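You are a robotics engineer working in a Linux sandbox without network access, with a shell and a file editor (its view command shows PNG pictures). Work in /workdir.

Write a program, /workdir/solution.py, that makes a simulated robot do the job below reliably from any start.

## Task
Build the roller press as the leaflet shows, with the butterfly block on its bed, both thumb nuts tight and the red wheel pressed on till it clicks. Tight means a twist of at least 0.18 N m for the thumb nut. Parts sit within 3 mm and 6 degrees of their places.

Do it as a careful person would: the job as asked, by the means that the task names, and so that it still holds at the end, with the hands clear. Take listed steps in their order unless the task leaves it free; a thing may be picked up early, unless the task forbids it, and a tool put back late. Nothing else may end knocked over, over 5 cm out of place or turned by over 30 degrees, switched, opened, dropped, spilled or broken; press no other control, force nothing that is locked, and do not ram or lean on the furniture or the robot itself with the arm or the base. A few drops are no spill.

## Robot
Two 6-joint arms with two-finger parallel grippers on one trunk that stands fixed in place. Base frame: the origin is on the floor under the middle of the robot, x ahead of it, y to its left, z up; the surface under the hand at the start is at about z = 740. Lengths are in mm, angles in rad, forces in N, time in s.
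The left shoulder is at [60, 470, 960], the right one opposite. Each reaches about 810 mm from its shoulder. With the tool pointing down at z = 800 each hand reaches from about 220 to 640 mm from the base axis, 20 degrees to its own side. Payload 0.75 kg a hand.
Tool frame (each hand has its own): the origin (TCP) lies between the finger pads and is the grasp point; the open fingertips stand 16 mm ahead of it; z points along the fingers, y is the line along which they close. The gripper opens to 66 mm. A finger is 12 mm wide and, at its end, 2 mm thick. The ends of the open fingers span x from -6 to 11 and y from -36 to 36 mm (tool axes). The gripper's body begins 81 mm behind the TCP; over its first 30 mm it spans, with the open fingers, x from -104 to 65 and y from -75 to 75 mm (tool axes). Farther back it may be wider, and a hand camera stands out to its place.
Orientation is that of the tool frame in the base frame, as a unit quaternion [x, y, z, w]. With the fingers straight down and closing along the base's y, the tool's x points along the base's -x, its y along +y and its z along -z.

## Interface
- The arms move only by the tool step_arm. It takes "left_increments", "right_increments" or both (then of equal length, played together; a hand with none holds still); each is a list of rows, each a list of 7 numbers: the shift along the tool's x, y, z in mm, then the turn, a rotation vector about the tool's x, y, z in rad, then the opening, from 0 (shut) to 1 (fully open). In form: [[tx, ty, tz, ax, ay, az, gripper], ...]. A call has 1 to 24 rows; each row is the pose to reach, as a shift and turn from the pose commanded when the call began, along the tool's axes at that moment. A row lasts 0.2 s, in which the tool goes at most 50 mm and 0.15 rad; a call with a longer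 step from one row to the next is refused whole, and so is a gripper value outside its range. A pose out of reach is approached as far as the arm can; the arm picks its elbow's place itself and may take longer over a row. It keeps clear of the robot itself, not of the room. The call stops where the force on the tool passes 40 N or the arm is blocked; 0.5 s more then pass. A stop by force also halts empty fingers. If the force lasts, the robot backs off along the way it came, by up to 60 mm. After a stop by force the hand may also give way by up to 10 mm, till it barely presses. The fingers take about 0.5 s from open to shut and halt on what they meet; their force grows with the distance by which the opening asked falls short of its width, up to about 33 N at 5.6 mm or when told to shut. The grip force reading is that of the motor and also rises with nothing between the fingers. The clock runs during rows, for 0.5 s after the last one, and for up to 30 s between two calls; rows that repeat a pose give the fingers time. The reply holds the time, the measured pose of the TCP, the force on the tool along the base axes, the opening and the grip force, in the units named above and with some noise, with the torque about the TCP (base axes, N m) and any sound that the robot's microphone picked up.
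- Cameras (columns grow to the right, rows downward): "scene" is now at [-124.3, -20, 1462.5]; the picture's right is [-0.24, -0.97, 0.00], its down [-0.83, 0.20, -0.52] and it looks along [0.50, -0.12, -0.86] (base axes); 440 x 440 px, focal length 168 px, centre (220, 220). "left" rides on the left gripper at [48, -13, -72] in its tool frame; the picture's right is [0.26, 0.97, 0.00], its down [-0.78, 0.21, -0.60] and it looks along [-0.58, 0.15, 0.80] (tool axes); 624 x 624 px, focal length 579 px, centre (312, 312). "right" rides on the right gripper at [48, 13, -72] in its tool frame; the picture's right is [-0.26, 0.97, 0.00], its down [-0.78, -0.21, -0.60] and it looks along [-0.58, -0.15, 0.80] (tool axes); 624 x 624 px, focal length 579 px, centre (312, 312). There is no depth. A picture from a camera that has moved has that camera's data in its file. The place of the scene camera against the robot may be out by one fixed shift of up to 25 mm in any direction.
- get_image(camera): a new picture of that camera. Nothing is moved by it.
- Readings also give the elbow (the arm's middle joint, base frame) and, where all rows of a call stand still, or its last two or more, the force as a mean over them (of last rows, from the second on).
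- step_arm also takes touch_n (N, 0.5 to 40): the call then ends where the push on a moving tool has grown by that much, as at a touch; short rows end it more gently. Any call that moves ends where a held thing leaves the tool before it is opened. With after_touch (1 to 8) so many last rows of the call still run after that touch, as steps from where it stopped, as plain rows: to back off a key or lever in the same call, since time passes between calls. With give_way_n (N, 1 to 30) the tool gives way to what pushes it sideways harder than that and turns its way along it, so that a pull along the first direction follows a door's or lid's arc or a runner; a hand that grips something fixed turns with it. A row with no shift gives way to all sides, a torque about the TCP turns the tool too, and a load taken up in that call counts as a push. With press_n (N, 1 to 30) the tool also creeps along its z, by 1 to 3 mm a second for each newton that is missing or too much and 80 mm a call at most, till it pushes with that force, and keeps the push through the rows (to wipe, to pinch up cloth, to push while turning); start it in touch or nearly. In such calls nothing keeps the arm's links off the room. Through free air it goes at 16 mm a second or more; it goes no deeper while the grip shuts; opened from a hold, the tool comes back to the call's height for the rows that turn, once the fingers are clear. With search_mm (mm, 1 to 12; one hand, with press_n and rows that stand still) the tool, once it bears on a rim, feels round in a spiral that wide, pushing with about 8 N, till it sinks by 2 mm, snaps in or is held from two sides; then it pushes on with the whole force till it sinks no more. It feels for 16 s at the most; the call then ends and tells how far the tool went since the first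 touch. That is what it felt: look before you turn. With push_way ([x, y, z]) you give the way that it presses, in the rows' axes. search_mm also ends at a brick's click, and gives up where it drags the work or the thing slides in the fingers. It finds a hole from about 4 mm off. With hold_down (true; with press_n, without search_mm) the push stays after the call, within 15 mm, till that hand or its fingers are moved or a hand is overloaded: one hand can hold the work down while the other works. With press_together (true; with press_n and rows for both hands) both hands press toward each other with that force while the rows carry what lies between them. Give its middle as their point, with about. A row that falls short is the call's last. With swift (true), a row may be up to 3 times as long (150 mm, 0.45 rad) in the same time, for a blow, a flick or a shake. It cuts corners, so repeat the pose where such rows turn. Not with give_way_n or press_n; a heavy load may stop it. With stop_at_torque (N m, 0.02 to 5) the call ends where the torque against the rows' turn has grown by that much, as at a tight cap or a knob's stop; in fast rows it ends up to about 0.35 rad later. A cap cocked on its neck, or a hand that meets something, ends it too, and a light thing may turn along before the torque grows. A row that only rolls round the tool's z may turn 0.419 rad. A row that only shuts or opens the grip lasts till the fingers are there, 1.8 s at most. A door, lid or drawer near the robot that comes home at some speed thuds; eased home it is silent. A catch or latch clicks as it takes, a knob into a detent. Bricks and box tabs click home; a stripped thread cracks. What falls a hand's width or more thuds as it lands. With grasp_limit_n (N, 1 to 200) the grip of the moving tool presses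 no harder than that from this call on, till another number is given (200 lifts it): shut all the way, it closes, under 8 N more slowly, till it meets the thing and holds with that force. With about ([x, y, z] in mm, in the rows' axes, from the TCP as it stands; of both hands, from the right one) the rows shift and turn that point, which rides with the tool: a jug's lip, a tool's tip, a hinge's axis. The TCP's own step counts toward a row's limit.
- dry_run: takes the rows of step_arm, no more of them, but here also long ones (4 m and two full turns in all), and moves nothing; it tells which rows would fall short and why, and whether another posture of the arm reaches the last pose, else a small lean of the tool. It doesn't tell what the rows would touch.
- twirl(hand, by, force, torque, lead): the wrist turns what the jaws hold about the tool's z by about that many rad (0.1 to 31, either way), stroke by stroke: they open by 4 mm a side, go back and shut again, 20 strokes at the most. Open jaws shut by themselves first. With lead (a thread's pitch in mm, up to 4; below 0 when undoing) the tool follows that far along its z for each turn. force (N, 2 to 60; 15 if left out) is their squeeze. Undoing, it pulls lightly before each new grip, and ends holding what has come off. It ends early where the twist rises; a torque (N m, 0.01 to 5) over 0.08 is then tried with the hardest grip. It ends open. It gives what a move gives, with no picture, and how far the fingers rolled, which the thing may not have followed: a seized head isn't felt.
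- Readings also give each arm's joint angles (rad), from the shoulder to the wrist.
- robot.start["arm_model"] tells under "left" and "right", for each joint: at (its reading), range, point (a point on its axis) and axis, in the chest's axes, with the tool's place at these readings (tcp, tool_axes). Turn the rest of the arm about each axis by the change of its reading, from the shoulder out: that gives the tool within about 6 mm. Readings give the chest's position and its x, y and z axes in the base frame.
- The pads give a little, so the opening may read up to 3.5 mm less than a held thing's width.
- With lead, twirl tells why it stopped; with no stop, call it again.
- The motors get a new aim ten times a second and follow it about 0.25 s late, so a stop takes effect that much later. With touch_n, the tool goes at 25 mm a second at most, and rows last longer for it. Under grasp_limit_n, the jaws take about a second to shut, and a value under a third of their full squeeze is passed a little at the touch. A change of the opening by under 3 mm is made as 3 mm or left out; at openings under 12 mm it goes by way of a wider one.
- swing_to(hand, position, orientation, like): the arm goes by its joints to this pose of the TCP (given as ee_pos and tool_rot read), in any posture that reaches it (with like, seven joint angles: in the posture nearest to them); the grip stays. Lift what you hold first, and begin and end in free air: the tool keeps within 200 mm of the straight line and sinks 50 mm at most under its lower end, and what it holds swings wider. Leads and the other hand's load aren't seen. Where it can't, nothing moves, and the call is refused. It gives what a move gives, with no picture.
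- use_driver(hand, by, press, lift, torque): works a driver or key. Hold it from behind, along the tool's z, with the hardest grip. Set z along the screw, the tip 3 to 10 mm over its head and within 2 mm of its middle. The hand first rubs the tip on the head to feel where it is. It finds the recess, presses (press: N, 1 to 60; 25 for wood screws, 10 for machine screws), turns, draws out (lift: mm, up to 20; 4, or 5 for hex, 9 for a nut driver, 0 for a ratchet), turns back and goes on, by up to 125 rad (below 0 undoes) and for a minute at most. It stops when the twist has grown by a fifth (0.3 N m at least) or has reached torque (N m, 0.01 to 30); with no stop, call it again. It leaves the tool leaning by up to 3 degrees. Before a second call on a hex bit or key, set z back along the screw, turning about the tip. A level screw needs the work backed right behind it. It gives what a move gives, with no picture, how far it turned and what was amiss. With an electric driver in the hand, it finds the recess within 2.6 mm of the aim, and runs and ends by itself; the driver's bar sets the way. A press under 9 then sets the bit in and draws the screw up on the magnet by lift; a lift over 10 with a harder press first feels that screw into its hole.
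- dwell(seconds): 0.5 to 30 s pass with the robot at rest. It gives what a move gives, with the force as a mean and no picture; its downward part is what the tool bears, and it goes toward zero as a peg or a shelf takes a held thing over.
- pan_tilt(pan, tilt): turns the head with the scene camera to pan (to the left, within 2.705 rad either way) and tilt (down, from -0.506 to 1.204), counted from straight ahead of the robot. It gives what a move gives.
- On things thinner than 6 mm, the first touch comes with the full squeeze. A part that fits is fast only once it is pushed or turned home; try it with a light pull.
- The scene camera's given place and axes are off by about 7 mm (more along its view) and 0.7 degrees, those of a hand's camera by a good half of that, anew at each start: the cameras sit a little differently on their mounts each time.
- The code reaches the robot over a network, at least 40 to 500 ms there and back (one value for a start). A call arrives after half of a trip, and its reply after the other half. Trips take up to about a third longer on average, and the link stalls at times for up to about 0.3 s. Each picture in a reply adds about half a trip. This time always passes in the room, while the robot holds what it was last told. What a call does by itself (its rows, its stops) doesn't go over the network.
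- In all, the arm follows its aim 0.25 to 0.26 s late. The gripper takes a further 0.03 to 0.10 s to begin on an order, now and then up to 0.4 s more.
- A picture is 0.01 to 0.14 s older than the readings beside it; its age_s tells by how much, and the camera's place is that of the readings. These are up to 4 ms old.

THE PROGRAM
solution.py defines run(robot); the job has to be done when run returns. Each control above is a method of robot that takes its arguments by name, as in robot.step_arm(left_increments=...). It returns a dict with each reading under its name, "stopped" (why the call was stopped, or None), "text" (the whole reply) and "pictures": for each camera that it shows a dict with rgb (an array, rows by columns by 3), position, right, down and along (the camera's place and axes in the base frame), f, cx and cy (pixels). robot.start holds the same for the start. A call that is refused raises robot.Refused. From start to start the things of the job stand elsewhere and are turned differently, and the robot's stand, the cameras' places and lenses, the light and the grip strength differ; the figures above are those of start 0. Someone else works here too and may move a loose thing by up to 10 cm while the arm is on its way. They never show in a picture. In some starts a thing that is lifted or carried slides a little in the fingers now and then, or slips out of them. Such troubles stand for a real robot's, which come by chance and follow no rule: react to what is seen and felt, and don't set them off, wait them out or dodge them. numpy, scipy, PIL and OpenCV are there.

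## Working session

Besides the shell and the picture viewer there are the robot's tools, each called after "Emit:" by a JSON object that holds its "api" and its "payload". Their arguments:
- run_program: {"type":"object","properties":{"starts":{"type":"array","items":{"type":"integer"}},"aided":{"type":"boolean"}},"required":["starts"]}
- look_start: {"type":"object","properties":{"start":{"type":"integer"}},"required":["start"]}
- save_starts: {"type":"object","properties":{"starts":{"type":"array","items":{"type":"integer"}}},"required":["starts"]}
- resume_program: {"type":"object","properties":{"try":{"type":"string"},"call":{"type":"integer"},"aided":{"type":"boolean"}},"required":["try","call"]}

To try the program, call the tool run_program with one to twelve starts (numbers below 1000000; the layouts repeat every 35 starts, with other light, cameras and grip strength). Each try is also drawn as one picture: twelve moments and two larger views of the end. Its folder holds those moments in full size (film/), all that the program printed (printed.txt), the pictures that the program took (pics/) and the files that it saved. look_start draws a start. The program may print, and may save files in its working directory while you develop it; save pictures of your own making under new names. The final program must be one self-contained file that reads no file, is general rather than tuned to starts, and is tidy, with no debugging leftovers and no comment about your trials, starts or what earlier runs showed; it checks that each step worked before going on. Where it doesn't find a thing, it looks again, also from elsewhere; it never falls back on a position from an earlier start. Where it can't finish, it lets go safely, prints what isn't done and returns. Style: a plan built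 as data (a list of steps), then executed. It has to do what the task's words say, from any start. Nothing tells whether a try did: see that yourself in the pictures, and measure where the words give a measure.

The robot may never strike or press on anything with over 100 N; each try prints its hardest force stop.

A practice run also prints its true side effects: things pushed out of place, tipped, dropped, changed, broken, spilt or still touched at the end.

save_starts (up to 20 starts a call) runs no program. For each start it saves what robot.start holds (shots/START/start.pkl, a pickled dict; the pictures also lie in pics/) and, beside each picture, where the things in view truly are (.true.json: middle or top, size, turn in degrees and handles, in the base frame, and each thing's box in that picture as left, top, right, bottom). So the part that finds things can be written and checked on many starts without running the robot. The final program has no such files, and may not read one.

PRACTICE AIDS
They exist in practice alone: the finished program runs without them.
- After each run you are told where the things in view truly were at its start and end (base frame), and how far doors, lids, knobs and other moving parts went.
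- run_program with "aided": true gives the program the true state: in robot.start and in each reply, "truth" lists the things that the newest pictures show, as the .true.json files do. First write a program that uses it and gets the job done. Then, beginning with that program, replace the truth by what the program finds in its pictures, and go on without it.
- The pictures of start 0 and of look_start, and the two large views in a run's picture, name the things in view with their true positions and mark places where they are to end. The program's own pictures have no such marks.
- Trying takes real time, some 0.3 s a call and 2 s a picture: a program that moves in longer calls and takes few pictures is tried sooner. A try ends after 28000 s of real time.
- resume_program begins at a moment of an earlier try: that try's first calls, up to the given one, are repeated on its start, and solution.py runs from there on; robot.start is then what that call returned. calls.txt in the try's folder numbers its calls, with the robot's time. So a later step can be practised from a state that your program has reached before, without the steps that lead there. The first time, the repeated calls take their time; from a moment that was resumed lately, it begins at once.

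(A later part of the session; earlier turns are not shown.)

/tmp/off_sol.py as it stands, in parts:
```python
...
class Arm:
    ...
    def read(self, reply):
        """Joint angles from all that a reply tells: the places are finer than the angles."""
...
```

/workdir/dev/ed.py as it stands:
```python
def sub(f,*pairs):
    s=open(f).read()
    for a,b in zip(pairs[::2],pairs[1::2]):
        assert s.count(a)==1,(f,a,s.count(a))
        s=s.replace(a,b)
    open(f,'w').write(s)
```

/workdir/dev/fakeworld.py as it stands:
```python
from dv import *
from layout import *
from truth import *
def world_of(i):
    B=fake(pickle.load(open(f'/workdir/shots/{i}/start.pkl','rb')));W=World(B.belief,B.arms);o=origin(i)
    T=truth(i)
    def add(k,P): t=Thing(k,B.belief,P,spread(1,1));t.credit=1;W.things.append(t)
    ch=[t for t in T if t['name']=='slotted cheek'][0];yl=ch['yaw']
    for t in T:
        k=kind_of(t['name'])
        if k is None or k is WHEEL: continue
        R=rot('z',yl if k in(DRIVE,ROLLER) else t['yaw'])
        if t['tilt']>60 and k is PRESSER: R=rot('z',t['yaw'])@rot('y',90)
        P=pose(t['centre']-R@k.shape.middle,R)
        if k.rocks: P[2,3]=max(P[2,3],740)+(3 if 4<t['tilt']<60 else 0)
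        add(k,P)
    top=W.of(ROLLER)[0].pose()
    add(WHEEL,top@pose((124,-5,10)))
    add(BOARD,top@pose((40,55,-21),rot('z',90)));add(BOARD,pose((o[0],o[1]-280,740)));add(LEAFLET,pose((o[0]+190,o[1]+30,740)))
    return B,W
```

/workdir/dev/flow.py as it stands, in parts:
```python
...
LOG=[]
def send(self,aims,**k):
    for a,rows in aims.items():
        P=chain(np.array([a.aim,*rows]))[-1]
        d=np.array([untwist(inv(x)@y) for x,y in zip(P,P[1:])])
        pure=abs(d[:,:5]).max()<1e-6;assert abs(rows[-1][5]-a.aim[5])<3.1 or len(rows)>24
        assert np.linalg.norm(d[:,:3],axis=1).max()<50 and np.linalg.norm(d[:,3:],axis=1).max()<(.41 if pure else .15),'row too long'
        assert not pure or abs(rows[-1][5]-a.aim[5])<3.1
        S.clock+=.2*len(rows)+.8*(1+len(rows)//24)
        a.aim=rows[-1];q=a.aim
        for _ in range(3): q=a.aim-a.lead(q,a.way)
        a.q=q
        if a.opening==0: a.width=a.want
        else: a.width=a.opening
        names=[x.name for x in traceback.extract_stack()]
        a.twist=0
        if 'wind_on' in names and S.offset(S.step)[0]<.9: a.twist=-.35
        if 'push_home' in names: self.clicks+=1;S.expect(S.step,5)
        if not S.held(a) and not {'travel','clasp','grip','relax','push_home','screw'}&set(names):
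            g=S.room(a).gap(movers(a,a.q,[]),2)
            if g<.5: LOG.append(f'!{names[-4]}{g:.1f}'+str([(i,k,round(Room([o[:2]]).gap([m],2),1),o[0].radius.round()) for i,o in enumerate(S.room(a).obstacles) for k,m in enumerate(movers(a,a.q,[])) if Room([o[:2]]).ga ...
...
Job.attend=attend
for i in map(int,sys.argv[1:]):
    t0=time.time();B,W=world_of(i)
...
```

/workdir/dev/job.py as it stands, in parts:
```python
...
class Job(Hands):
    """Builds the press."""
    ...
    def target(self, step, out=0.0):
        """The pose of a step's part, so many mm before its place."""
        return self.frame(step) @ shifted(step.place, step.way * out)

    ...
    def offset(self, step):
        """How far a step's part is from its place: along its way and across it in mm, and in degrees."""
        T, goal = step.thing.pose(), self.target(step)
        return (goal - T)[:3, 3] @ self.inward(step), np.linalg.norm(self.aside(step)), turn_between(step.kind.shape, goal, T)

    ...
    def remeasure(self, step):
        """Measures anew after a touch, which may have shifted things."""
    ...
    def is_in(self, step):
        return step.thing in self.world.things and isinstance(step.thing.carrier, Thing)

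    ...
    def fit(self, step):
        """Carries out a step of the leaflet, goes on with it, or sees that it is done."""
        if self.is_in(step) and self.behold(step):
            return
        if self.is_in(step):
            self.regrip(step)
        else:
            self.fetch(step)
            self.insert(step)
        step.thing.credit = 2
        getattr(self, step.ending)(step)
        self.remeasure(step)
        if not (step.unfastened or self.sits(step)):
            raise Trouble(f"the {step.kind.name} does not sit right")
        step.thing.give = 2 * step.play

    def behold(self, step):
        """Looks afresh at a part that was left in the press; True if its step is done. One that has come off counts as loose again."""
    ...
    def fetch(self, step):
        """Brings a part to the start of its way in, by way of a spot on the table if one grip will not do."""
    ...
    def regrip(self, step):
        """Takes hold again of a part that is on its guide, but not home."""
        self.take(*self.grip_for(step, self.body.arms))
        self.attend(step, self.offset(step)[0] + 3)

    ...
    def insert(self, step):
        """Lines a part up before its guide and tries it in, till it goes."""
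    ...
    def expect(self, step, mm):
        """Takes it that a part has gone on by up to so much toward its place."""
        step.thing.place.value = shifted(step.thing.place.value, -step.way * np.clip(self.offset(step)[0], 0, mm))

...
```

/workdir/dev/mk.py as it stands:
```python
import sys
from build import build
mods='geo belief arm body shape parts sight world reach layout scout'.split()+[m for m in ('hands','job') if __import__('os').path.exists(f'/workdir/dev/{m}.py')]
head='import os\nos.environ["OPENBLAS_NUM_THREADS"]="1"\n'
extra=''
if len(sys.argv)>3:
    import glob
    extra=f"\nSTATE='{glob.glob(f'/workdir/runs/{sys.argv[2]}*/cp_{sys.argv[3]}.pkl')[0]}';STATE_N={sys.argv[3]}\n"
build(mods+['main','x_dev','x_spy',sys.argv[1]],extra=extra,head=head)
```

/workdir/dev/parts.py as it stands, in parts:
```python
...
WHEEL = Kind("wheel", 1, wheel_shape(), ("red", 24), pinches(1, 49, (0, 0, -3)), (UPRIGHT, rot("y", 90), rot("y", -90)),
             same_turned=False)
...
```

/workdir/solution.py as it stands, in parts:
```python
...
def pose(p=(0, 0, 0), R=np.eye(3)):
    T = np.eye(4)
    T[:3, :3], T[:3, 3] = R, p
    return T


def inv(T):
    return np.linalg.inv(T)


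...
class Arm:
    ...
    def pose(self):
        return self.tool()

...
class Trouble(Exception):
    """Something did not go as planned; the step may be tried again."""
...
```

```bash
cd /workdir/dev; cat > /tmp/t.py <<'E'
import sys
sys.argv=['x','26']
src=open('flow.py').read().replace("for i in map(int","""st_=Job.sits
def sits(s,st):
    r=st_(s,st)
    if not r: print(st.kind.name,s.offset(st),st.seen,LOG[-6:])
    return r
Job.sits=sits
en=Job.enter
def enter(s,st,a):
    r=en(s,st,a)
    if st.kind is WHEEL: print('enter',r,s.offset(st),st.thing.carrier.q)
    return r
Job.enter=enter
ph=Job.push_home
def push(s,st,a,o):
    print('before',s.offset(st));ph(s,st,a,o);print('after',s.offset(st))
Job.push_home=push
for i in map(int""")
exec(src)
E
python3 - < /tmp/t.py
```

```text
enter True (np.float64(2.9498315903792554), np.float64(0.4506933134583671), np.float64(0.04889422025867689)) [-0.8   0.67  1.71 -1.13  0.71 -1.59]
before (np.float64(2.9498315903792554), np.float64(0.4506933134583671), np.float64(0.04889422025867689))
after (np.float64(16.692868320593558), np.float64(11.995151881582796), np.float64(0.04889422025867689))
wheel (np.float64(16.701097429078583), np.float64(12.001765972488757), np.float64(0.049294649472564754)) 0.8 ['|wh', 'l10', 'l42', 'q1.79', 'r0', 'q1.71']
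Trying again: the wheel does not sit right
enter True (np.float64(3.0008311820293194), np.float64(0.0008031688227823788), np.float64(4.670851968354499e-05)) [-0.8   0.67  1.71 -1.13  0.71 -1.59]
wheel (np.float64(3.001522405771583), np.float64(0.001012519797332199), np.float64(5.9415530572744423e-05)) 0.8 ['l42', 'q1.79', 'r0', 'q1.71', 'l42', 'q1.79']
Trying again: the wheel does not sit right
26 False r0 (305,-45,90) |ch l10 q1.05 |ch l30 q0.89 |be l10 r20 q0.91 |be l10 r20 q1.85 |dr l0 q0.60 |be l20 q1.09 |be l20 q0.60 |be r20 q1.08 |bu r0 q1.29 |to l20 q0.97 |pr r10 q1.06 |pr r10 q1.75 |br r0 q1.41 |th ? |th ? l0 q1.04 r0 q1.70 |wh l10 l42 q1.79 r0 q1.71 l42 q1.79 1078s cpu64
```

```bash
cd /workdir/dev; cat > /tmp/t.py <<'E'
from ed import sub
sub('job.py','''        if self.is_in(step) and self.behold(step):
            return
        if self.is_in(step):
            self.regrip(step)
        else:
            self.fetch(step)
            self.insert(step)
        step.thing.credit = 2
        getattr(self, step.ending)(step)
        self.remeasure(step)
        if not (step.unfastened or self.sits(step)):
            raise Trouble(f"the {step.kind.name} does not sit right")
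        step.thing.give = 2 * step.play
''','''        if not (self.is_in(step) and self.behold(step)):
            self.put_in(step)
        step.thing.give = 2 * step.play

    def put_in(self, step):
        if self.is_in(step):
            self.regrip(step)
        else:
            self.fetch(step)
            self.insert(step)
        step.thing.credit = 2
        getattr(self, step.ending)(step)
        self.remeasure(step)
        if not (step.unfastened or self.sits(step)):
            raise Trouble(f"the {step.kind.name} does not sit right")
''')
sub('flow.py',"self.clicks+=1;S.expect(S.step,5)","self.clicks+=1;w=S.step.thing;w.place.value=inv(w.carrier.pose())@S.target(S.step)")
E
python3 - < /tmp/t.py; cat scout.py; python3 mk.py x_try; python3 -c "
import ast;ast.parse(open('/workdir/solution.py').read())"; cp -r /workdir/dev /workdir/bak/dev_030
```

```text
from layout import *
from body import *

BEARINGS = np.arange(-60, 61, 15)


class Scout:
    """Takes the arms about safely and finds things with their cameras."""

    def __init__(self, robot):
        self.robot, self.body = robot, Body(robot)
        self.belief = self.body.belief
        self.world, self.head = World(self.belief, self.body.arms), Head(self.belief, robot.start)
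        self.dice, self.intent = np.random.default_rng(0), []
        self.lenses = {arm: Picture(robot.start["pictures"][arm.name], arm, []) for arm in self.body.arms}

    def look(self, eye):
        return self.world.picture(self.robot.get_image(camera=eye.name)["pictures"][eye.name], eye)

    def held(self, arm):
        return [thing for thing in self.world.things if thing.carrier is arm]

    def room(self, arm, also=()):
        return room_in(self.world, *self.held(arm), also=arm_solids(self.body.other(arm)) + list(also))

    def travel(self, arm, q):
        """Takes an arm to a posture by a clear path. False if there is none."""
        paths = route(arm, q, self.room(arm), self.held(arm))
        for path, speed in zip(paths or (), (18, 32, 14)):
            if len(path):
                self.body.follow(arm, path, speed)
        return paths is not None

    def go(self, arm, q):
        """Takes an arm to a posture; the other arm makes way if need be, unless its hand is busy."""
        if np.isnan(q).any():
            raise Trouble(f"a pose is out of the {arm.name} arm's reach")
        other = self.body.other(arm)
        busy = other.opening < OPEN
        stays = busy or Room(arm_solids(other)).gap(movers(arm, q, self.held(arm)), 70) >= 70
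        if not (stays and self.travel(arm, q) or not busy and self.park(other) and self.travel(arm, q)):
            raise Trouble(f"no clear path for the {arm.name} arm")

    def park(self, arm):
        return abs(arm.q - parked(arm)).max() < 0.1 or self.travel(arm, parked(arm))

    def sight(self, arm, camera, points, blockers):
        """Which points an arm's camera would show from a pose."""
        back = inv(camera)
        fingers = [(solid, T, 2) for solid, T in hand_solids(inv(arm.lens.value), arm.width)[:2]]
        return self.lenses[arm].shows(apply(back, points), fingers + [(solid, back @ T, 1) for solid, T in blockers])

    def visit(self, arm, choices, also=()):
        """Takes an arm to the first of some postures that is clear, also of the solids given. False if none is."""
        room = self.room(arm, also)
        for q in choices:
            if room.gap(movers(arm, q, self.held(arm)), 25) >= 25 and self.travel(arm, q):
                self.body.relax(arm)
                return True
        return False

    def face(self, arm, focus, subjects, also=(), bearings=BEARINGS, slopes=(25, 35, 45, 55), distances=(230, 280, 330, 390)):
        """Turns an arm's camera on the focus from where it best shows the subjects' edges near there."""
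        q, cameras = views(arm, focus, bearings, slopes, distances)
        standing = [(thing.shape, thing.pose()) for thing in self.world.real() if thing.carrier not in self.body.arms]
        blockers = [(shape, T) for shape, T in standing if np.linalg.norm(apply(T, shape.middle) - focus) < 200]
        blockers += [(ROBOT_PLATE, np.eye(4)), *also]
        worth = np.array([1 / np.linalg.norm(camera[:3, 3] - focus) for camera in cameras]) * np.exp(-0.3 * abs(q - arm.q).max(1))
        for shape, T in subjects:
            points = apply(T, shape.probes)
            points = points[np.argsort(np.linalg.norm(points - focus, axis=1))[:300]][::4]
            others = [(solid, P) for solid, P in blockers if not np.allclose(P, T)]
            worth *= [self.sight(arm, camera, points, others).mean() + 0.02 for camera in cameras]
        return self.visit(arm, q[np.argsort(-worth)], also)

    def study(self, eye, kinds=PARTS):
        """Takes a picture, checks the known things against it and seeks those that are missing."""
        picture = self.look(eye)
        self.world.review(picture)
        for kind in kinds:
            if sum(thing.credit > 0.6 for thing in self.world.of(kind)) < kind.count:
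                self.world.search(picture, kind)

    def get_bearings(self):
        """Finds the base and its surroundings, and learns from it how the arms and cameras truly sit."""
        for arm in self.body.arms:
            self.body.regain(arm)
            self.body.follow(arm, [parked(arm)])
            self.world.match_fingers(self.look(arm))
        self.study(self.head, (LEAFLET, BASE, BOARD))
        base = self.find(BASE)
        base.lay_flat()
        for arm in self.body.arms:
            for bearing in (-35, 0, 35):
                if self.face(arm, base.middle(), [(base.shape, base.pose())], bearings=(bearing - 10, bearing, bearing + 10),
                             slopes=(40, 50, 60), distances=(300, 360)):
                    self.study(arm, (BOARD,))
            self.park(arm)

    def sweep(self, kinds, done, near=None, most=24):
        """Looks over the table from one place after another, first near a point if given, till done() holds."""
        if done():
            return True
        x, y = self.world.middle()
        grid = np.array([(a, b, TABLE + 15) for a in np.arange(x - 170, x + 330, 40) for b in np.arange(y - 520, y + 460, 40)])
        grid = grid[[self.world.on_table(point) for point in grid]]
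        need = np.where(grid[:, 0] < x + 160, 1, 0.3)
        if near is not None:
            need = 0.02 * need + np.exp(-(np.linalg.norm(grid - near, axis=1) / 90) ** 2)
        options = []
        for arm in self.body.arms:
            for focus in self.dice.permutation(grid)[::5]:
                for q, camera in zip(*views(arm, focus, (-30, 0, 30), (50, 65, 80), (320,))):
                    close = np.linalg.norm(grid - camera[:3, 3], axis=1) < 430
                    options.append((arm, q, close & self.sight(arm, camera, grid, [])))
        for _ in range(most):
            if done():
                return True
            options.sort(key=lambda option: -(option[2] @ need) * np.exp(-0.15 * abs(option[1] - option[0].q).max()))
            while options and not self.visit(options[0][0], [options[0][1]]):
                options.pop(0)
            if options:
                arm, _, shown = options.pop(0)
                self.study(arm, kinds)
                known = [(thing.shape, thing.pose()) for thing in self.world.real() if not thing.kind.fixed]
                camera = arm.camera()
                screens = [(solid, T) for solid, T in known if solid.radius > 22]
                clear = self.sight(arm, camera, grid, screens) | np.any([solid.distance(apply(inv(T), grid)) < 5 for solid, T in known], axis=0)
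                need *= np.where(shown, np.where(clear, 0.3, 0.7), 1)
        return done()

    def loose(self, kind, credit=0.25):
        return [thing for thing in self.world.of(kind) if thing.carrier is None and thing.credit > credit]

    def recount(self):
        """Looks round the places where things have gone missing."""
        for kind, near in list(self.world.missed.items()):
            if kind in PARTS:
                self.sweep([kind], lambda: sum(thing.credit > 0.5 for thing in self.world.of(kind)) == kind.count, near, 10)
        self.world.missed = {}

    def find(self, kind):
        """A loose thing of a kind; if none is known, it is looked for."""
        if not self.sweep([kind], lambda: self.loose(kind)):
            raise Trouble(f"no {kind.name} is to be seen")
        return self.loose(kind)[0]

    def survey(self):
        kinds = (*PARTS, BOARD)
        self.sweep(kinds, lambda: all(len(self.loose(kind, 0.4)) == kind.count for kind in kinds), most=20)
        self.world.missed = {}
        self.world.stands = [apply(thing.pose(), thing.shape.corners) for thing in self.world.real()
                             if thing.kind in (CHEEK, REST, DRIVE, ROLLER, WHEEL, BED, BRIDGE)]
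```

Emit:
{"api": "run_program", "payload": {"starts": [35,37,39,43,45,46,49,52,55,61,65,68], "aided": true}}

```text
start 35: the program ran to its end; ended at 2910 s after 1900 calls; force stops 0; side effects: none; picture: runs/030_start35/film.png
truly, at the start (base frame, mm): press base middle [553.0, -66.0, 805.0], turned 179.0 degrees; slotted cheek middle [602.0, 270.0, 796.0], turned -90.0 degrees; brass bearing middle [381.0, 167.0, 756.0], turned 28.0 degrees; pressure block middle [418.0, -221.0, 753.0], turned 50.0 degrees; bed rest middle [627.0, 110.0, 777.0], turned -90.0 degrees; slotted cheek middle [602.0, 205.0, 796.0], turned -90.0 degrees; brass bearing middle [360.0, 295.0, 756.0], turned 41.0 degrees; pressure block middle [428.0, -298.0, 759.0], turned 178.0 degrees; bed rest middle [572.0, 110.0, 777.0], turned -90.0 degrees; drive roller middle [507.0, 202.0, 761.0], turned 180.0 degrees; top roller middle [447.0, 220.0, 761.0], turned -179.0 degrees; press bed middle [579.0, -260.0, 756.0], turned 67.0 degrees; butterfly printing block middle [605.0, -573.0, 747.0], turned 88.0 degrees; press bridge middle [547.0, -382.0, 758.0], turned 0.0 degrees; thumb nut middle [463.0, -248.0, 752.0], turned 6.0 degrees; thumb nut middle [409.0, -492.0, 753.0], turned -149.0 degrees
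truly, at the end (base frame, mm): press base middle [382.0, -83.0, 805.0], turned 80.0 degrees; slotted cheek middle [373.0, -130.0, 800.0], turned -100.0 degrees; slotted cheek middle [390.0, -37.0, 800.0], turned -100.0 degrees; drive roller middle [384.0, -69.0, 790.0], turned -10.0 degrees; top roller middle [381.0, -83.0, 828.0], turned 170.0 degrees; press bed middle [383.0, -83.0, 811.0], turned 81.0 degrees; butterfly printing block middle [438.0, -92.0, 820.0], turned 81.0 degrees; press bridge middle [381.0, -84.0, 855.0], turned 80.0 degrees; thumb nut middle [377.0, -13.0, 867.0], turned 17.0 degrees; thumb nut middle [386.0, -153.0, 867.0], turned 165.0 degrees; hand wheel middle [329.0, 54.0, 765.0], turned 98.0 degrees; fittings board middle [502.0, -380.0, 746.0], turned -90.0 degrees; roller board middle [502.0, 180.0, 747.0], turned -90.0 degrees
Trying again: the bearing lies otherwise than it seemed
Trying again: the bearing lies otherwise than it seemed
Trying again: the bearing lies otherwise than it seemed
Trying again: the bearing lies otherwise than it seemed
Trying again: the bearing has slid in the fingers
Trying again: a pose is out of reach
Trying again: stopped in row 5 (right hand): the held thing left the tool; the commanded pose is now the measured one
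Trying again: stopped in row 5 (right hand): the held thing left the tool; the commanded pose is now the measured one
Trying again: no way to grip the top roller
Trying again: the wheel lies otherwise than it seemed
Trying again: the wheel does not go in
Trying again: the wheel does not go in
Trying again: the wheel does not go in
Trying again: the wheel does not go in
left: 2 fit the wheel

start 37: the program ran to its end; ended at 2924 s after 2124 calls; force stops 0; side effects: none; picture: runs/030_start37/film.png
truly, at the start (base frame, mm): press base middle [449.0, 2.0, 805.0], turned 178.0 degrees; slotted cheek middle [552.0, 320.0, 796.0], turned -90.0 degrees; brass bearing middle [304.0, 205.0, 756.0], turned -54.0 degrees; pressure block middle [480.0, -463.0, 756.0], turned -170.0 degrees; bed rest middle [577.0, 160.0, 777.0], turned -90.0 degrees; slotted cheek middle [552.0, 255.0, 796.0], turned -90.0 degrees; brass bearing middle [316.0, 364.0, 754.0], turned 124.0 degrees; pressure block middle [386.0, -341.0, 759.0], turned -15.0 degrees; bed rest middle [522.0, 160.0, 777.0], turned -90.0 degrees; drive roller middle [457.0, 252.0, 761.0], turned 179.0 degrees; top roller middle [397.0, 270.0, 761.0], turned -179.0 degrees; press bed middle [500.0, -198.0, 754.0], turned -145.0 degrees; butterfly printing block middle [735.0, -359.0, 747.0], turned -25.0 degrees; press bridge middle [497.0, -332.0, 758.0], turned 0.0 degrees; thumb nut middle [341.0, -195.0, 751.0], turned -150.0 degrees; thumb nut middle [399.0, -460.0, 752.0], turned -98.0 degrees
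truly, at the end (base frame, mm): press base middle [327.0, -47.0, 805.0], turned 106.0 degrees; slotted cheek middle [314.0, -2.0, 800.0], turned -74.0 degrees; slotted cheek middle [340.0, -92.0, 800.0], turned -74.0 degrees; drive roller middle [324.0, -33.0, 790.0], turned -165.0 degrees; press bed middle [326.0, -46.0, 811.0], turned 106.0 degrees; butterfly printing block middle [380.0, -31.0, 820.0], turned 106.0 degrees; press bridge middle [327.0, -46.0, 855.0], turned 106.0 degrees; thumb nut middle [361.0, -108.0, 867.0], turned 112.0 degrees; thumb nut middle [293.0, 14.0, 867.0], turned 125.0 degrees; hand wheel middle [283.0, 72.0, 765.0], turned 97.0 degrees; fittings board middle [452.0, -330.0, 746.0], turned -90.0 degrees; roller board middle [452.0, 230.0, 747.0], turned -90.0 degrees
Trying again: the bed is not where it was
Trying again: the wheel does not go in
Trying again: the wheel does not go in
Trying again: the wheel does not go in
Trying again: the wheel does not go in
Trying again: the wheel does not go in
left: 2 fit the wheel

start 39: the program ran to its end; ended at 1526 s after 909 calls; force stops 1, the hardest at 46 N; side effects: none; picture: runs/030_start39/film.png
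truly, at the start (base frame, mm): press base middle [501.0, -48.0, 805.0], turned -39.0 degrees; slotted cheek middle [552.0, 320.0, 796.0], turned -90.0 degrees; pressure block middle [395.0, -320.0, 759.0], turned 106.0 degrees; bed rest middle [577.0, 160.0, 777.0], turned -90.0 degrees; slotted cheek middle [552.0, 255.0, 796.0], turned -90.0 degrees; brass bearing middle [345.0, 322.0, 756.0], turned -60.0 degrees; pressure block middle [368.0, -435.0, 759.0], turned 84.0 degrees; bed rest middle [522.0, 160.0, 777.0], turned -90.0 degrees; drive roller middle [457.0, 252.0, 761.0], turned 179.0 degrees; top roller middle [397.0, 270.0, 761.0], turned -179.0 degrees; press bed middle [528.0, -239.0, 759.0], turned -95.0 degrees; butterfly printing block middle [558.0, -448.0, 753.0], turned -98.0 degrees; press bridge middle [521.0, -326.0, 758.0], turned -5.0 degrees; thumb nut middle [437.0, -453.0, 751.0], turned -75.0 degrees; thumb nut middle [359.0, -379.0, 753.0], turned 37.0 degrees; hand wheel middle [392.0, 146.0, 771.0], turned 167.0 degrees
truly, at the end (base frame, mm): press base middle [347.0, -33.0, 805.0], turned -81.0 degrees; slotted cheek middle [354.0, -79.0, 800.0], turned 99.0 degrees; pressure block middle [395.0, -320.0, 759.0], turned 106.0 degrees; bed rest middle [577.0, 160.0, 777.0], turned -90.0 degrees; slotted cheek middle [339.0, 14.0, 800.0], turned 99.0 degrees; pressure block middle [368.0, -435.0, 759.0], turned 84.0 degrees; bed rest middle [522.0, 160.0, 777.0], turned -90.0 degrees; drive roller middle [457.0, 252.0, 761.0], turned 178.0 degrees; top roller middle [397.0, 270.0, 761.0], turned -180.0 degrees; press bed middle [528.0, -239.0, 759.0], turned -95.0 degrees; butterfly printing block middle [558.0, -448.0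, 753.0], turned -98.0 degrees; press bridge middle [521.0, -326.0, 758.0], turned -5.0 degrees; thumb nut middle [437.0, -453.0, 751.0], turned -75.0 degrees; thumb nut middle [359.0, -379.0, 753.0], turned 37.0 degrees; hand wheel middle [392.0, 146.0, 771.0], turned 141.0 degrees; fittings board middle [476.0, -320.0, 746.0], turned -95.0 degrees
Trying again: a pose is out of reach
Trying again: the bearing is not where it was
Trying again: the bearing does not sit right
Trying again: stopped in row 11 (right hand): the force on the tool passed its limit at 46 N (the readings are from after the stop); the commanded pose is now the measured one
Trying again: no bearing is to be seen
Trying again: no bearing is to be seen
Trying again: no bearing is to be seen
Trying again: no bearing is to be seen
Trying again: no bearing is to be seen
left: 21 fit the bearing

start 43: the program ran to its end; ended at 846 s after 397 calls; force stops 0; side effects: none; picture: runs/030_start43/film.png
truly, at the start (base frame, mm): press base middle [531.0, -43.0, 805.0], turned 157.0 degrees; slotted cheek middle [639.0, 348.0, 796.0], turned -86.0 degrees; brass bearing middle [491.0, 203.0, 756.0], turned 96.0 degrees; pressure block middle [456.0, -514.0, 753.0], turned -109.0 degrees; bed rest middle [675.0, 190.0, 777.0], turned -86.0 degrees; slotted cheek middle [643.0, 283.0, 796.0], turned -86.0 degrees; brass bearing middle [394.0, 133.0, 754.0], turned -108.0 degrees; pressure block middle [577.0, -182.0, 753.0], turned 48.0 degrees; bed rest middle [620.0, 186.0, 777.0], turned -86.0 degrees; drive roller middle [549.0, 273.0, 761.0], turned -177.0 degrees; top roller middle [488.0, 287.0, 761.0], turned -175.0 degrees; press bed middle [597.0, -245.0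, 759.0], turned -90.0 degrees; butterfly printing block middle [665.0, -463.0, 752.0], turned 162.0 degrees; press bridge middle [597.0, -332.0, 758.0], turned 0.0 degrees; thumb nut middle [592.0, -449.0, 753.0], turned 22.0 degrees; thumb nut middle [453.0, -461.0, 752.0], turned 30.0 degrees
truly, at the end (base frame, mm): press base middle [519.0, -22.0, 805.0], turned -154.0 degrees; slotted cheek middle [561.0, -1.0, 800.0], turned -154.0 degrees; brass bearing middle [491.0, 203.0, 756.0], turned 96.0 degrees; pressure block middle [456.0, -514.0, 753.0], turned -109.0 degrees; bed rest middle [675.0, 190.0, 777.0], turned -86.0 degrees; slotted cheek middle [476.0, -42.0, 800.0], turned -154.0 degrees; brass bearing middle [476.0, -42.0, 786.0], turned 26.0 degrees; pressure block middle [577.0, -182.0, 753.0], turned 48.0 degrees; bed rest middle [620.0, 186.0, 777.0], turned -86.0 degrees; drive roller middle [549.0, 273.0, 761.0], turned -178.0 degrees; top roller middle [488.0, 287.0, 761.0], turned -176.0 degrees; press bed middle [597.0, -245.0, 759.0], turned -90.0 degrees; butterfly printing block middle [665.0, -463.0, 752.0], turned 162.0 degrees; press bridge middle [597.0, -332.0, 758.0], turned 0.0 degrees; thumb nut middle [592.0, -449.0, 753.0], turned 22.0 degrees; thumb nut middle [453.0, -461.0, 752.0], turned 30.0 degrees
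Trying again: no room to put the bearing in
Trying again: no room to put the bearing in
Trying again: no room to put the bearing in
Trying again: no room to put the bearing in
Trying again: no room to put the bearing in
left: 21 fit the bearing

start 45: the program ran to its end; ended at 2785 s after 1935 calls; force stops 0; side effects: none; picture: runs/030_start45/film.png
truly, at the start (base frame, mm): press base middle [403.0, -17.0, 805.0], turned -178.0 degrees; slotted cheek middle [557.0, 322.0, 796.0], turned -92.0 degrees; brass bearing middle [296.0, 261.0, 754.0], turned -123.0 degrees; pressure block middle [344.0, -397.0, 759.0], turned 143.0 degrees; bed rest middle [576.0, 161.0, 777.0], turned -92.0 degrees; slotted cheek middle [554.0, 257.0, 796.0], turned -92.0 degrees; brass bearing middle [330.0, 160.0, 756.0], turned 96.0 degrees; pressure block middle [497.0, -410.0, 759.0], turned 109.0 degrees; bed rest middle [521.0, 163.0, 777.0], turned -92.0 degrees; drive roller middle [459.0, 257.0, 761.0], turned 177.0 degrees; top roller middle [400.0, 277.0, 761.0], turned 178.0 degrees; press bed middle [466.0, -196.0, 755.0], turned 167.0 degrees; butterfly printing block middle [659.0, -364.0, 747.0], turned 58.0 degrees; press bridge middle [497.0, -332.0, 758.0], turned 0.0 degrees; thumb nut middle [440.0, -430.0, 753.0], turned 82.0 degrees; thumb nut middle [342.0, -495.0, 747.0], turned 32.0 degrees
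truly, at the end (base frame, mm): press base middle [334.0, -26.0, 805.0], turned 100.0 degrees; slotted cheek middle [342.0, -72.0, 800.0], turned 100.0 degrees; slotted cheek middle [326.0, 20.0, 800.0], turned 100.0 degrees; drive roller middle [332.0, -12.0, 790.0], turned 2.0 degrees; press bed middle [335.0, -25.0, 811.0], turned 100.0 degrees; butterfly printing block middle [390.0, -14.0, 820.0], turned 100.0 degrees; press bridge middle [334.0, -25.0, 855.0], turned 100.0 degrees; thumb nut middle [306.0, 38.0, 867.0], turned -121.0 degrees; thumb nut middle [361.0, -90.0, 867.0], turned -99.0 degrees; hand wheel middle [276.0, 142.0, 765.0], turned -89.0 degrees; fittings board middle [452.0, -330.0, 746.0], turned -90.0 degrees; roller board middle [454.0, 235.0, 747.0], turned -92.0 degrees
Trying again: the bearing is not where it was
Trying again: the wheel does not go in
Trying again: the wheel does not go in
Trying again: the wheel does not go in
Trying again: the wheel does not go in
Trying again: the wheel does not go in
left: 2 fit the wheel

start 46: the program ran to its end; ended at 1816 s after 1248 calls; force stops 0; side effects: none; picture: runs/030_start46/film.png
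truly, at the start (base frame, mm): press base middle [465.0, -83.0, 805.0], turned 112.0 degrees; slotted cheek middle [559.0, 322.0, 796.0], turned -95.0 degrees; brass bearing middle [306.0, 353.0, 755.0], turned 133.0 degrees; pressure block middle [371.0, -242.0, 759.0], turned -31.0 degrees; bed rest middle [569.0, 161.0, 777.0], turned -95.0 degrees; slotted cheek middle [553.0, 258.0, 796.0], turned -95.0 degrees; brass bearing middle [318.0, 217.0, 756.0], turned -49.0 degrees; pressure block middle [440.0, -432.0, 759.0], turned 16.0 degrees; bed rest middle [514.0, 166.0, 777.0], turned -95.0 degrees; drive roller middle [458.0, 263.0, 761.0], turned 174.0 degrees; top roller middle [400.0, 287.0, 761.0], turned 175.0 degrees; press bed middle [497.0, -245.0, 759.0], turned -90.0 degrees; butterfly printing block middle [588.0, -395.0, 753.0], turned 7.0 degrees; press bridge middle [497.0, -332.0, 758.0], turned 0.0 degrees; thumb nut middle [370.0, -426.0, 753.0], turned -84.0 degrees; thumb nut middle [386.0, -326.0, 753.0], turned -171.0 degrees
truly, at the end (base frame, mm): press base middle [341.0, -26.0, 805.0], turned 94.0 degrees; slotted cheek middle [344.0, -73.0, 800.0], turned 94.0 degrees; pressure block middle [344.0, -73.0, 835.0], turned -86.0 degrees; bed rest middle [391.0, -22.0, 781.0], turned -86.0 degrees; slotted cheek middle [338.0, 22.0, 800.0], turned -86.0 degrees; brass bearing middle [338.0, 22.0, 786.0], turned -87.0 degrees; pressure block middle [338.0, 21.0, 835.0], turned -86.0 degrees; drive roller middle [339.0, -8.0, 790.0], turned 4.0 degrees; top roller middle [341.0, -25.0, 828.0], turned -12.0 degrees; press bed middle [341.0, -25.0, 811.0], turned 94.0 degrees; butterfly printing block middle [396.0, -21.0, 820.0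], turned 94.0 degrees; press bridge middle [341.0, -26.0, 855.0], turned 93.0 degrees; thumb nut middle [362.0, -92.0, 867.0], turned 59.0 degrees; thumb nut middle [320.0, 41.0, 867.0], turned -22.0 degrees; hand wheel middle [335.0, 67.0, 790.0], turned 3.0 degrees; fittings board middle [452.0, -330.0, 746.0], turned -90.0 degrees
Trying again: the top roller does not sit right
left: 0

start 49: the program ran to its end; ended at 2142 s after 1290 calls; force stops 4, the hardest at 40 N; side effects: press wheel is still touched; picture: runs/030_start49/film.png
truly, at the start (base frame, mm): press base middle [425.0, -81.0, 805.0], turned 83.0 degrees; slotted cheek middle [560.0, 268.0, 796.0], turned -94.0 degrees; brass bearing middle [332.0, 82.0, 756.0], turned 27.0 degrees; pressure block middle [341.0, -444.0, 759.0], turned -125.0 degrees; bed rest middle [574.0, 106.0, 777.0], turned -94.0 degrees; slotted cheek middle [555.0, 203.0, 796.0], turned -94.0 degrees; brass bearing middle [406.0, 67.0, 756.0], turned 110.0 degrees; pressure block middle [459.0, -572.0, 753.0], turned -92.0 degrees; bed rest middle [519.0, 110.0, 777.0], turned -94.0 degrees; drive roller middle [460.0, 207.0, 761.0], turned 175.0 degrees; top roller middle [402.0, 229.0, 761.0], turned 176.0 degrees; press bed middle [497.0, -295.0, 759.0], turned -90.0 degrees; butterfly printing block middle [612.0, -493.0, 751.0], turned -168.0 degrees; press bridge middle [497.0, -382.0, 758.0], turned 0.0 degrees; thumb nut middle [345.0, -393.0, 753.0], turned 92.0 degrees; thumb nut middle [433.0, -221.0, 747.0], turned -94.0 degrees
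truly, at the end (base frame, mm): press base middle [301.0, -63.0, 805.0], turned 92.0 degrees; slotted cheek middle [303.0, -110.0, 800.0], turned 92.0 degrees; brass bearing middle [299.0, -16.0, 786.0], turned 92.0 degrees; slotted cheek middle [299.0, -16.0, 800.0], turned -88.0 degrees; drive roller middle [300.0, -43.0, 790.0], turned -155.0 degrees; top roller middle [301.0, -61.0, 828.0], turned 1.0 degrees; press bed middle [306.0, -63.0, 811.0], turned 92.0 degrees; butterfly printing block middle [361.0, -61.0, 821.0], turned 92.0 degrees; press bridge middle [302.0, -63.0, 855.0], turned 92.0 degrees; thumb nut middle [282.0, 5.0, 867.0], turned -70.0 degrees; thumb nut middle [320.0, -130.0, 868.0], turned -116.0 degrees; hand wheel middle [309.0, 52.0, 808.0], turned -132.0 degrees; roller board middle [454.0, 185.0, 747.0], turned -94.0 degrees; fittings board middle [452.0, -380.0, 746.0], turned -90.0 degrees
Trying again: stopped in row 4 (right hand): the held thing left the tool; the commanded pose is now the measured one
Trying again: the arm fell short of its pose
Trying again: stopped in row 6 (left hand): the force on the tool passed its limit at 40 N (the readings are from after the stop); the commanded pose is now the measured one
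Trying again: the base has moved
Trying again: row 1 steps farther than a row can; nothing moved
Trying again: stopped in row 4 (left hand): the force on the tool passed its limit at 40 N (the readings are from after the stop); the commanded pose is now the measured one
Trying again: stopped in row 4 (left hand): the force on the tool passed its limit at 40 N (the readings are from after the stop); the commanded pose is now the measured one
Trying again: stopped in row 6 (left hand): the force on the tool passed its limit at 40 N (the readings are from after the stop); the commanded pose is now the measured one
left: 2 fit the wheel

start 52: the program ran to its end; ended at 2672 s after 1884 calls; force stops 0; side effects: none; picture: runs/030_start52/film.png
truly, at the start (base frame, mm): press base middle [514.0, -38.0, 805.0], turned 66.0 degrees; slotted cheek middle [552.0, 320.0, 796.0], turned -90.0 degrees; brass bearing middle [326.0, 351.0, 756.0], turned -60.0 degrees; pressure block middle [376.0, -491.0, 753.0], turned -3.0 degrees; bed rest middle [577.0, 160.0, 777.0], turned -90.0 degrees; slotted cheek middle [552.0, 255.0, 796.0], turned -90.0 degrees; brass bearing middle [298.0, 246.0, 755.0], turned 144.0 degrees; bed rest middle [522.0, 160.0, 777.0], turned -90.0 degrees; drive roller middle [457.0, 252.0, 761.0], turned 179.0 degrees; top roller middle [397.0, 270.0, 761.0], turned -179.0 degrees; press bed middle [497.0, -245.0, 759.0], turned -90.0 degrees; butterfly printing block middle [702.0, -366.0, 747.0], turned 30.0 degrees; press bridge middle [497.0, -332.0, 758.0], turned 0.0 degrees; thumb nut middle [447.0, -494.0, 747.0], turned 94.0 degrees; thumb nut middle [345.0, -243.0, 753.0], turned 57.0 degrees; hand wheel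 middle [392.0, 146.0, 771.0], turned 167.0 degrees
truly, at the end (base frame, mm): press base middle [321.0, -24.0, 805.0], turned 98.0 degrees; slotted cheek middle [328.0, -71.0, 800.0], turned 98.0 degrees; slotted cheek middle [315.0, 22.0, 800.0], turned 98.0 degrees; bed rest middle [272.0, -31.0, 781.0], turned 98.0 degrees; drive roller middle [320.0, -10.0, 790.0], turned -172.0 degrees; press bed middle [321.0, -24.0, 811.0], turned 98.0 degrees; butterfly printing block middle [376.0, -15.0, 820.0], turned 98.0 degrees; press bridge middle [321.0, -25.0, 855.0], turned 98.0 degrees; thumb nut middle [295.0, 41.0, 867.0], turned -79.0 degrees; hand wheel middle [278.0, 105.0, 765.0], turned -92.0 degrees; fittings board middle [452.0, -330.0, 746.0], turned -90.0 degrees; roller board middle [452.0, 230.0, 747.0], turned -90.0 degrees
Trying again: the arm fell short of its pose
Trying again: the top roller does not sit right
Trying again: the wheel does not go in
Trying again: the wheel does not go in
Trying again: the wheel does not go in
Trying again: the wheel does not go in
Trying again: the wheel does not go in
left: 2 fit the wheel

start 55: the program ran to its end; ended at 2091 s after 1341 calls; force stops 0; side effects: none; picture: runs/030_start55/film.png
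truly, at the start (base frame, mm): press base middle [393.0, -159.0, 805.0], turned -158.0 degrees; slotted cheek middle [502.0, 220.0, 796.0], turned -90.0 degrees; brass bearing middle [420.0, 266.0, 753.0], turned 102.0 degrees; pressure block middle [381.0, -513.0, 759.0], turned 72.0 degrees; bed rest middle [527.0, 60.0, 777.0], turned -90.0 degrees; slotted cheek middle [502.0, 155.0, 796.0], turned -90.0 degrees; brass bearing middle [290.0, 146.0, 756.0], turned -93.0 degrees; pressure block middle [292.0, -603.0, 753.0], turned -2.0 degrees; bed rest middle [472.0, 60.0, 777.0], turned -90.0 degrees; drive roller middle [407.0, 152.0, 761.0], turned 179.0 degrees; top roller middle [347.0, 170.0, 761.0], turned -179.0 degrees; press bed middle [466.0, -321.0, 759.0], turned -90.0 degrees; butterfly printing block middle [599.0, -486.0, 747.0], turned -57.0 degrees; press bridge middle [428.0, -425.0, 758.0], turned 0.0 degrees; hand wheel middle [342.0, 46.0, 771.0], turned 167.0 degrees; roller board middle [402.0, 130.0, 747.0], turned -90.0 degrees
truly, at the end (base frame, mm): press base middle [307.0, -84.0, 805.0], turned -97.0 degrees; slotted cheek middle [314.0, -37.0, 800.0], turned -97.0 degrees; brass bearing middle [313.0, -37.0, 786.0], turned 83.0 degrees; pressure block middle [313.0, -37.0, 835.0], turned 83.0 degrees; bed rest middle [258.0, -78.0, 781.0], turned -97.0 degrees; slotted cheek middle [302.0, -130.0, 800.0], turned -97.0 degrees; brass bearing middle [301.0, -131.0, 786.0], turned 83.0 degrees; pressure block middle [301.0, -131.0, 835.0], turned -97.0 degrees; drive roller middle [305.0, -100.0, 790.0], turned -7.0 degrees; top roller middle [307.0, -84.0, 828.0], turned 173.0 degrees; press bed middle [306.0, -85.0, 811.0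], turned -97.0 degrees; butterfly printing block middle [250.0, -77.0, 820.0], turned -97.0 degrees; press bridge middle [307.0, -84.0, 855.0], turned 82.0 degrees; thumb nut middle [300.0, -14.0, 867.0], turned 120.0 degrees; thumb nut middle [315.0, -153.0, 867.0], turned -18.0 degrees; hand wheel middle [296.0, -175.0, 790.0], turned 173.0 degrees
Trying again: stopped in row 2 (left hand): the held thing left the tool; the commanded pose is now the measured one
Trying again: the wheel lies otherwise than it seemed
Trying again: the wheel lies otherwise than it seemed
Trying again: the wheel lies otherwise than it seemed
left: 0

start 61: the program ran to its end; ended at 2245 s after 1350 calls; force stops 0; side effects: none; picture: runs/030_start61/film.png
truly, at the start (base frame, mm): press base middle [464.0, -58.0, 805.0], turned 164.0 degrees; slotted cheek middle [502.0, 270.0, 796.0], turned -90.0 degrees; brass bearing middle [276.0, 254.0, 756.0], turned -156.0 degrees; pressure block middle [456.0, -531.0, 753.0], turned -22.0 degrees; bed rest middle [527.0, 110.0, 777.0], turned -90.0 degrees; slotted cheek middle [502.0, 205.0, 796.0], turned -90.0 degrees; brass bearing middle [284.0, 302.0, 756.0], turned -8.0 degrees; pressure block middle [402.0, -500.0, 759.0], turned 105.0 degrees; bed rest middle [472.0, 110.0, 777.0], turned -90.0 degrees; drive roller middle [407.0, 202.0, 761.0], turned 180.0 degrees; top roller middle [347.0, 220.0, 761.0], turned -179.0 degrees; press bed middle [423.0, -254.0, 753.0], turned 88.0 degrees; butterfly printing block middle [550.0, -504.0, 753.0], turned 85.0 degrees; press bridge middle [447.0, -382.0, 758.0], turned 0.0 degrees; thumb nut middle [294.0, -224.0, 747.0], turned -62.0 degrees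; thumb nut middle [387.0, -546.0, 747.0], turned -62.0 degrees
truly, at the end (base frame, mm): press base middle [328.0, -83.0, 805.0], turned 90.0 degrees; slotted cheek middle [328.0, -36.0, 800.0], turned 90.0 degrees; pressure block middle [328.0, -36.0, 835.0], turned -90.0 degrees; bed rest middle [378.0, -83.0, 781.0], turned 90.0 degrees; slotted cheek middle [328.0, -131.0, 800.0], turned -90.0 degrees; brass bearing middle [329.0, -36.0, 786.0], turned -91.0 degrees; pressure block middle [328.0, -130.0, 835.0], turned 90.0 degrees; bed rest middle [278.0, -83.0, 781.0], turned -90.0 degrees; drive roller middle [328.0, -65.0, 790.0], turned -1.0 degrees; top roller middle [329.0, -82.0, 828.0], turned -1.0 degrees; press bed middle [329.0, -82.0, 811.0], turned 90.0 degrees; butterfly printing block middle [385.0, -83.0, 820.0], turned 90.0 degrees; press bridge middle [329.0, -83.0, 855.0], turned 90.0 degrees; thumb nut middle [343.0, -151.0, 867.0], turned -40.0 degrees; thumb nut middle [312.0, -15.0, 867.0], turned 154.0 degrees; hand wheel middle [329.0, 10.0, 790.0], turned 179.0 degrees
Trying again: the bearing lies otherwise than it seemed
Trying again: the bearing is not where it was
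Trying again: a pose is out of the left arm's reach
Trying again: the arm fell short of its pose
Trying again: the pressure block does not sit right
Trying again: stopped in row 1 (left hand): the arm was blocked (arm near the other arm); the commanded pose is now the measured one
left: 0

start 65: the program ran to its end; ended at 1373 s after 824 calls; force stops 0; side effects: none; picture: runs/030_start65/film.png
truly, at the start (base frame, mm): press base middle [490.0, -120.0, 805.0], turned 110.0 degrees; slotted cheek middle [545.0, 221.0, 796.0], turned -91.0 degrees; brass bearing middle [317.0, 2.0, 754.0], turned 165.0 degrees; pressure block middle [407.0, -312.0, 759.0], turned -149.0 degrees; bed rest middle [567.0, 61.0, 777.0], turned -91.0 degrees; slotted cheek middle [544.0, 156.0, 796.0], turned -91.0 degrees; brass bearing middle [374.0, 267.0, 754.0], turned -96.0 degrees; pressure block middle [466.0, -569.0, 750.0], turned -96.0 degrees; bed rest middle [512.0, 62.0, 777.0], turned -91.0 degrees; drive roller middle [449.0, 155.0, 761.0], turned 178.0 degrees; top roller middle [389.0, 174.0, 761.0], turned 179.0 degrees; press bed middle [523.0, -336.0, 759.0], turned -91.0 degrees; butterfly printing block middle [553.0, -532.0, 753.0], turned -81.0 degrees; press bridge middle [521.0, -423.0, 758.0], turned -1.0 degrees; thumb nut middle [397.0, -499.0, 753.0], turned 72.0 degrees; hand wheel middle [382.0, 50.0, 771.0], turned 165.0 degrees
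truly, at the end (base frame, mm): press base middle [339.0, -132.0, 805.0], turned 81.0 degrees; slotted cheek middle [332.0, -179.0, 800.0], turned 81.0 degrees; brass bearing middle [346.0, -86.0, 786.0], turned 82.0 degrees; pressure block middle [346.0, -86.0, 835.0], turned -99.0 degrees; bed rest middle [389.0, -140.0, 781.0], turned 81.0 degrees; slotted cheek middle [346.0, -86.0, 800.0], turned -99.0 degrees; brass bearing middle [332.0, -179.0, 786.0], turned 82.0 degrees; pressure block middle [332.0, -179.0, 839.0], turned -99.0 degrees; bed rest middle [290.0, -124.0, 781.0], turned -99.0 degrees; drive roller middle [341.0, -116.0, 790.0], turned 172.0 degrees; top roller middle [340.0, -132.0, 828.0], turned -8.0 degrees; press bed middle [338.0, -132.0, 811.0], turned 81.0 degrees; butterfly printing block middle [394.0, -140.0, 820.0], turned 81.0 degrees; press bridge middle [521.0, -423.0, 758.0], turned -1.0 degrees; thumb nut middle [397.0, -499.0, 753.0], turned 72.0 degrees; thumb nut middle [364.0, -542.0, 753.0], turned 104.0 degrees
Trying again: stopped in row 6 (left hand): the held thing left the tool; the commanded pose is now the measured one
Trying again: the bearing is not where it was
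Trying again: the bed rest is not where it was
Trying again: the pressure block does not sit right
Trying again: the pressure block does not sit right
Trying again: no way to grip the pressure block
Trying again: the pressure block does not sit right
Trying again: no way to grip the pressure block
Trying again: no way to grip the pressure block
left: 9 fit the pressure block

start 68: the program ran to its end; ended at 1805 s after 1068 calls; force stops 0; side effects: none; picture: runs/030_start68/film.png
truly, at the start (base frame, mm): press base middle [474.0, -56.0, 805.0], turned -136.0 degrees; slotted cheek middle [545.0, 319.0, 796.0], turned -93.0 degrees; brass bearing middle [301.0, 266.0, 756.0], turned -137.0 degrees; pressure block middle [350.0, -465.0, 756.0], turned 157.0 degrees; bed rest middle [562.0, 157.0, 777.0], turned -93.0 degrees; slotted cheek middle [542.0, 254.0, 796.0], turned -93.0 degrees; brass bearing middle [365.0, 104.0, 754.0], turned 172.0 degrees; pressure block middle [503.0, -528.0, 753.0], turned -29.0 degrees; bed rest middle [507.0, 160.0, 777.0], turned -93.0 degrees; drive roller middle [447.0, 255.0, 761.0], turned 176.0 degrees; top roller middle [388.0, 276.0, 761.0], turned 178.0 degrees; press bed middle [497.0, -245.0, 759.0], turned -90.0 degrees; butterfly printing block middle [672.0, -423.0, 747.0], turned 40.0 degrees; press bridge middle [497.0, -332.0, 758.0], turned 0.0 degrees; thumb nut middle [441.0, -511.0, 747.0], turned -127.0 degrees; hand wheel middle [376.0, 153.0, 771.0], turned 163.0 degrees
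truly, at the end (base frame, mm): press base middle [334.0, -30.0, 805.0], turned 104.0 degrees; slotted cheek middle [346.0, -75.0, 800.0], turned 104.0 degrees; slotted cheek middle [323.0, 15.0, 800.0], turned 104.0 degrees; drive roller middle [330.0, -11.0, 790.0], turned -166.0 degrees; press bed middle [336.0, -29.0, 811.0], turned 104.0 degrees; butterfly printing block middle [391.0, -15.0, 820.0], turned 104.0 degrees; press bridge middle [334.0, -31.0, 855.0], turned 104.0 degrees; thumb nut middle [441.0, -511.0, 747.0], turned -127.0 degrees; thumb nut middle [344.0, -304.0, 753.0], turned -171.0 degrees; hand wheel middle [376.0, 153.0, 771.0], turned 163.0 degrees; fittings board middle [452.0, -330.0, 746.0], turned -90.0 degrees; roller board middle [441.0, 234.0, 747.0], turned -93.0 degrees
Trying again: stopped in row 5 (left hand): the held thing left the tool; the commanded pose is now the measured one
Trying again: the pressure block does not sit right
Trying again: stopped in row 8 (right hand): the held thing left the tool; the commanded pose is now the measured one
Trying again: no bridge is to be seen
Trying again: no bridge is to be seen
Trying again: no bridge is to be seen
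Trying again: no bridge is to be seen
left: 7 fit the bridge
```

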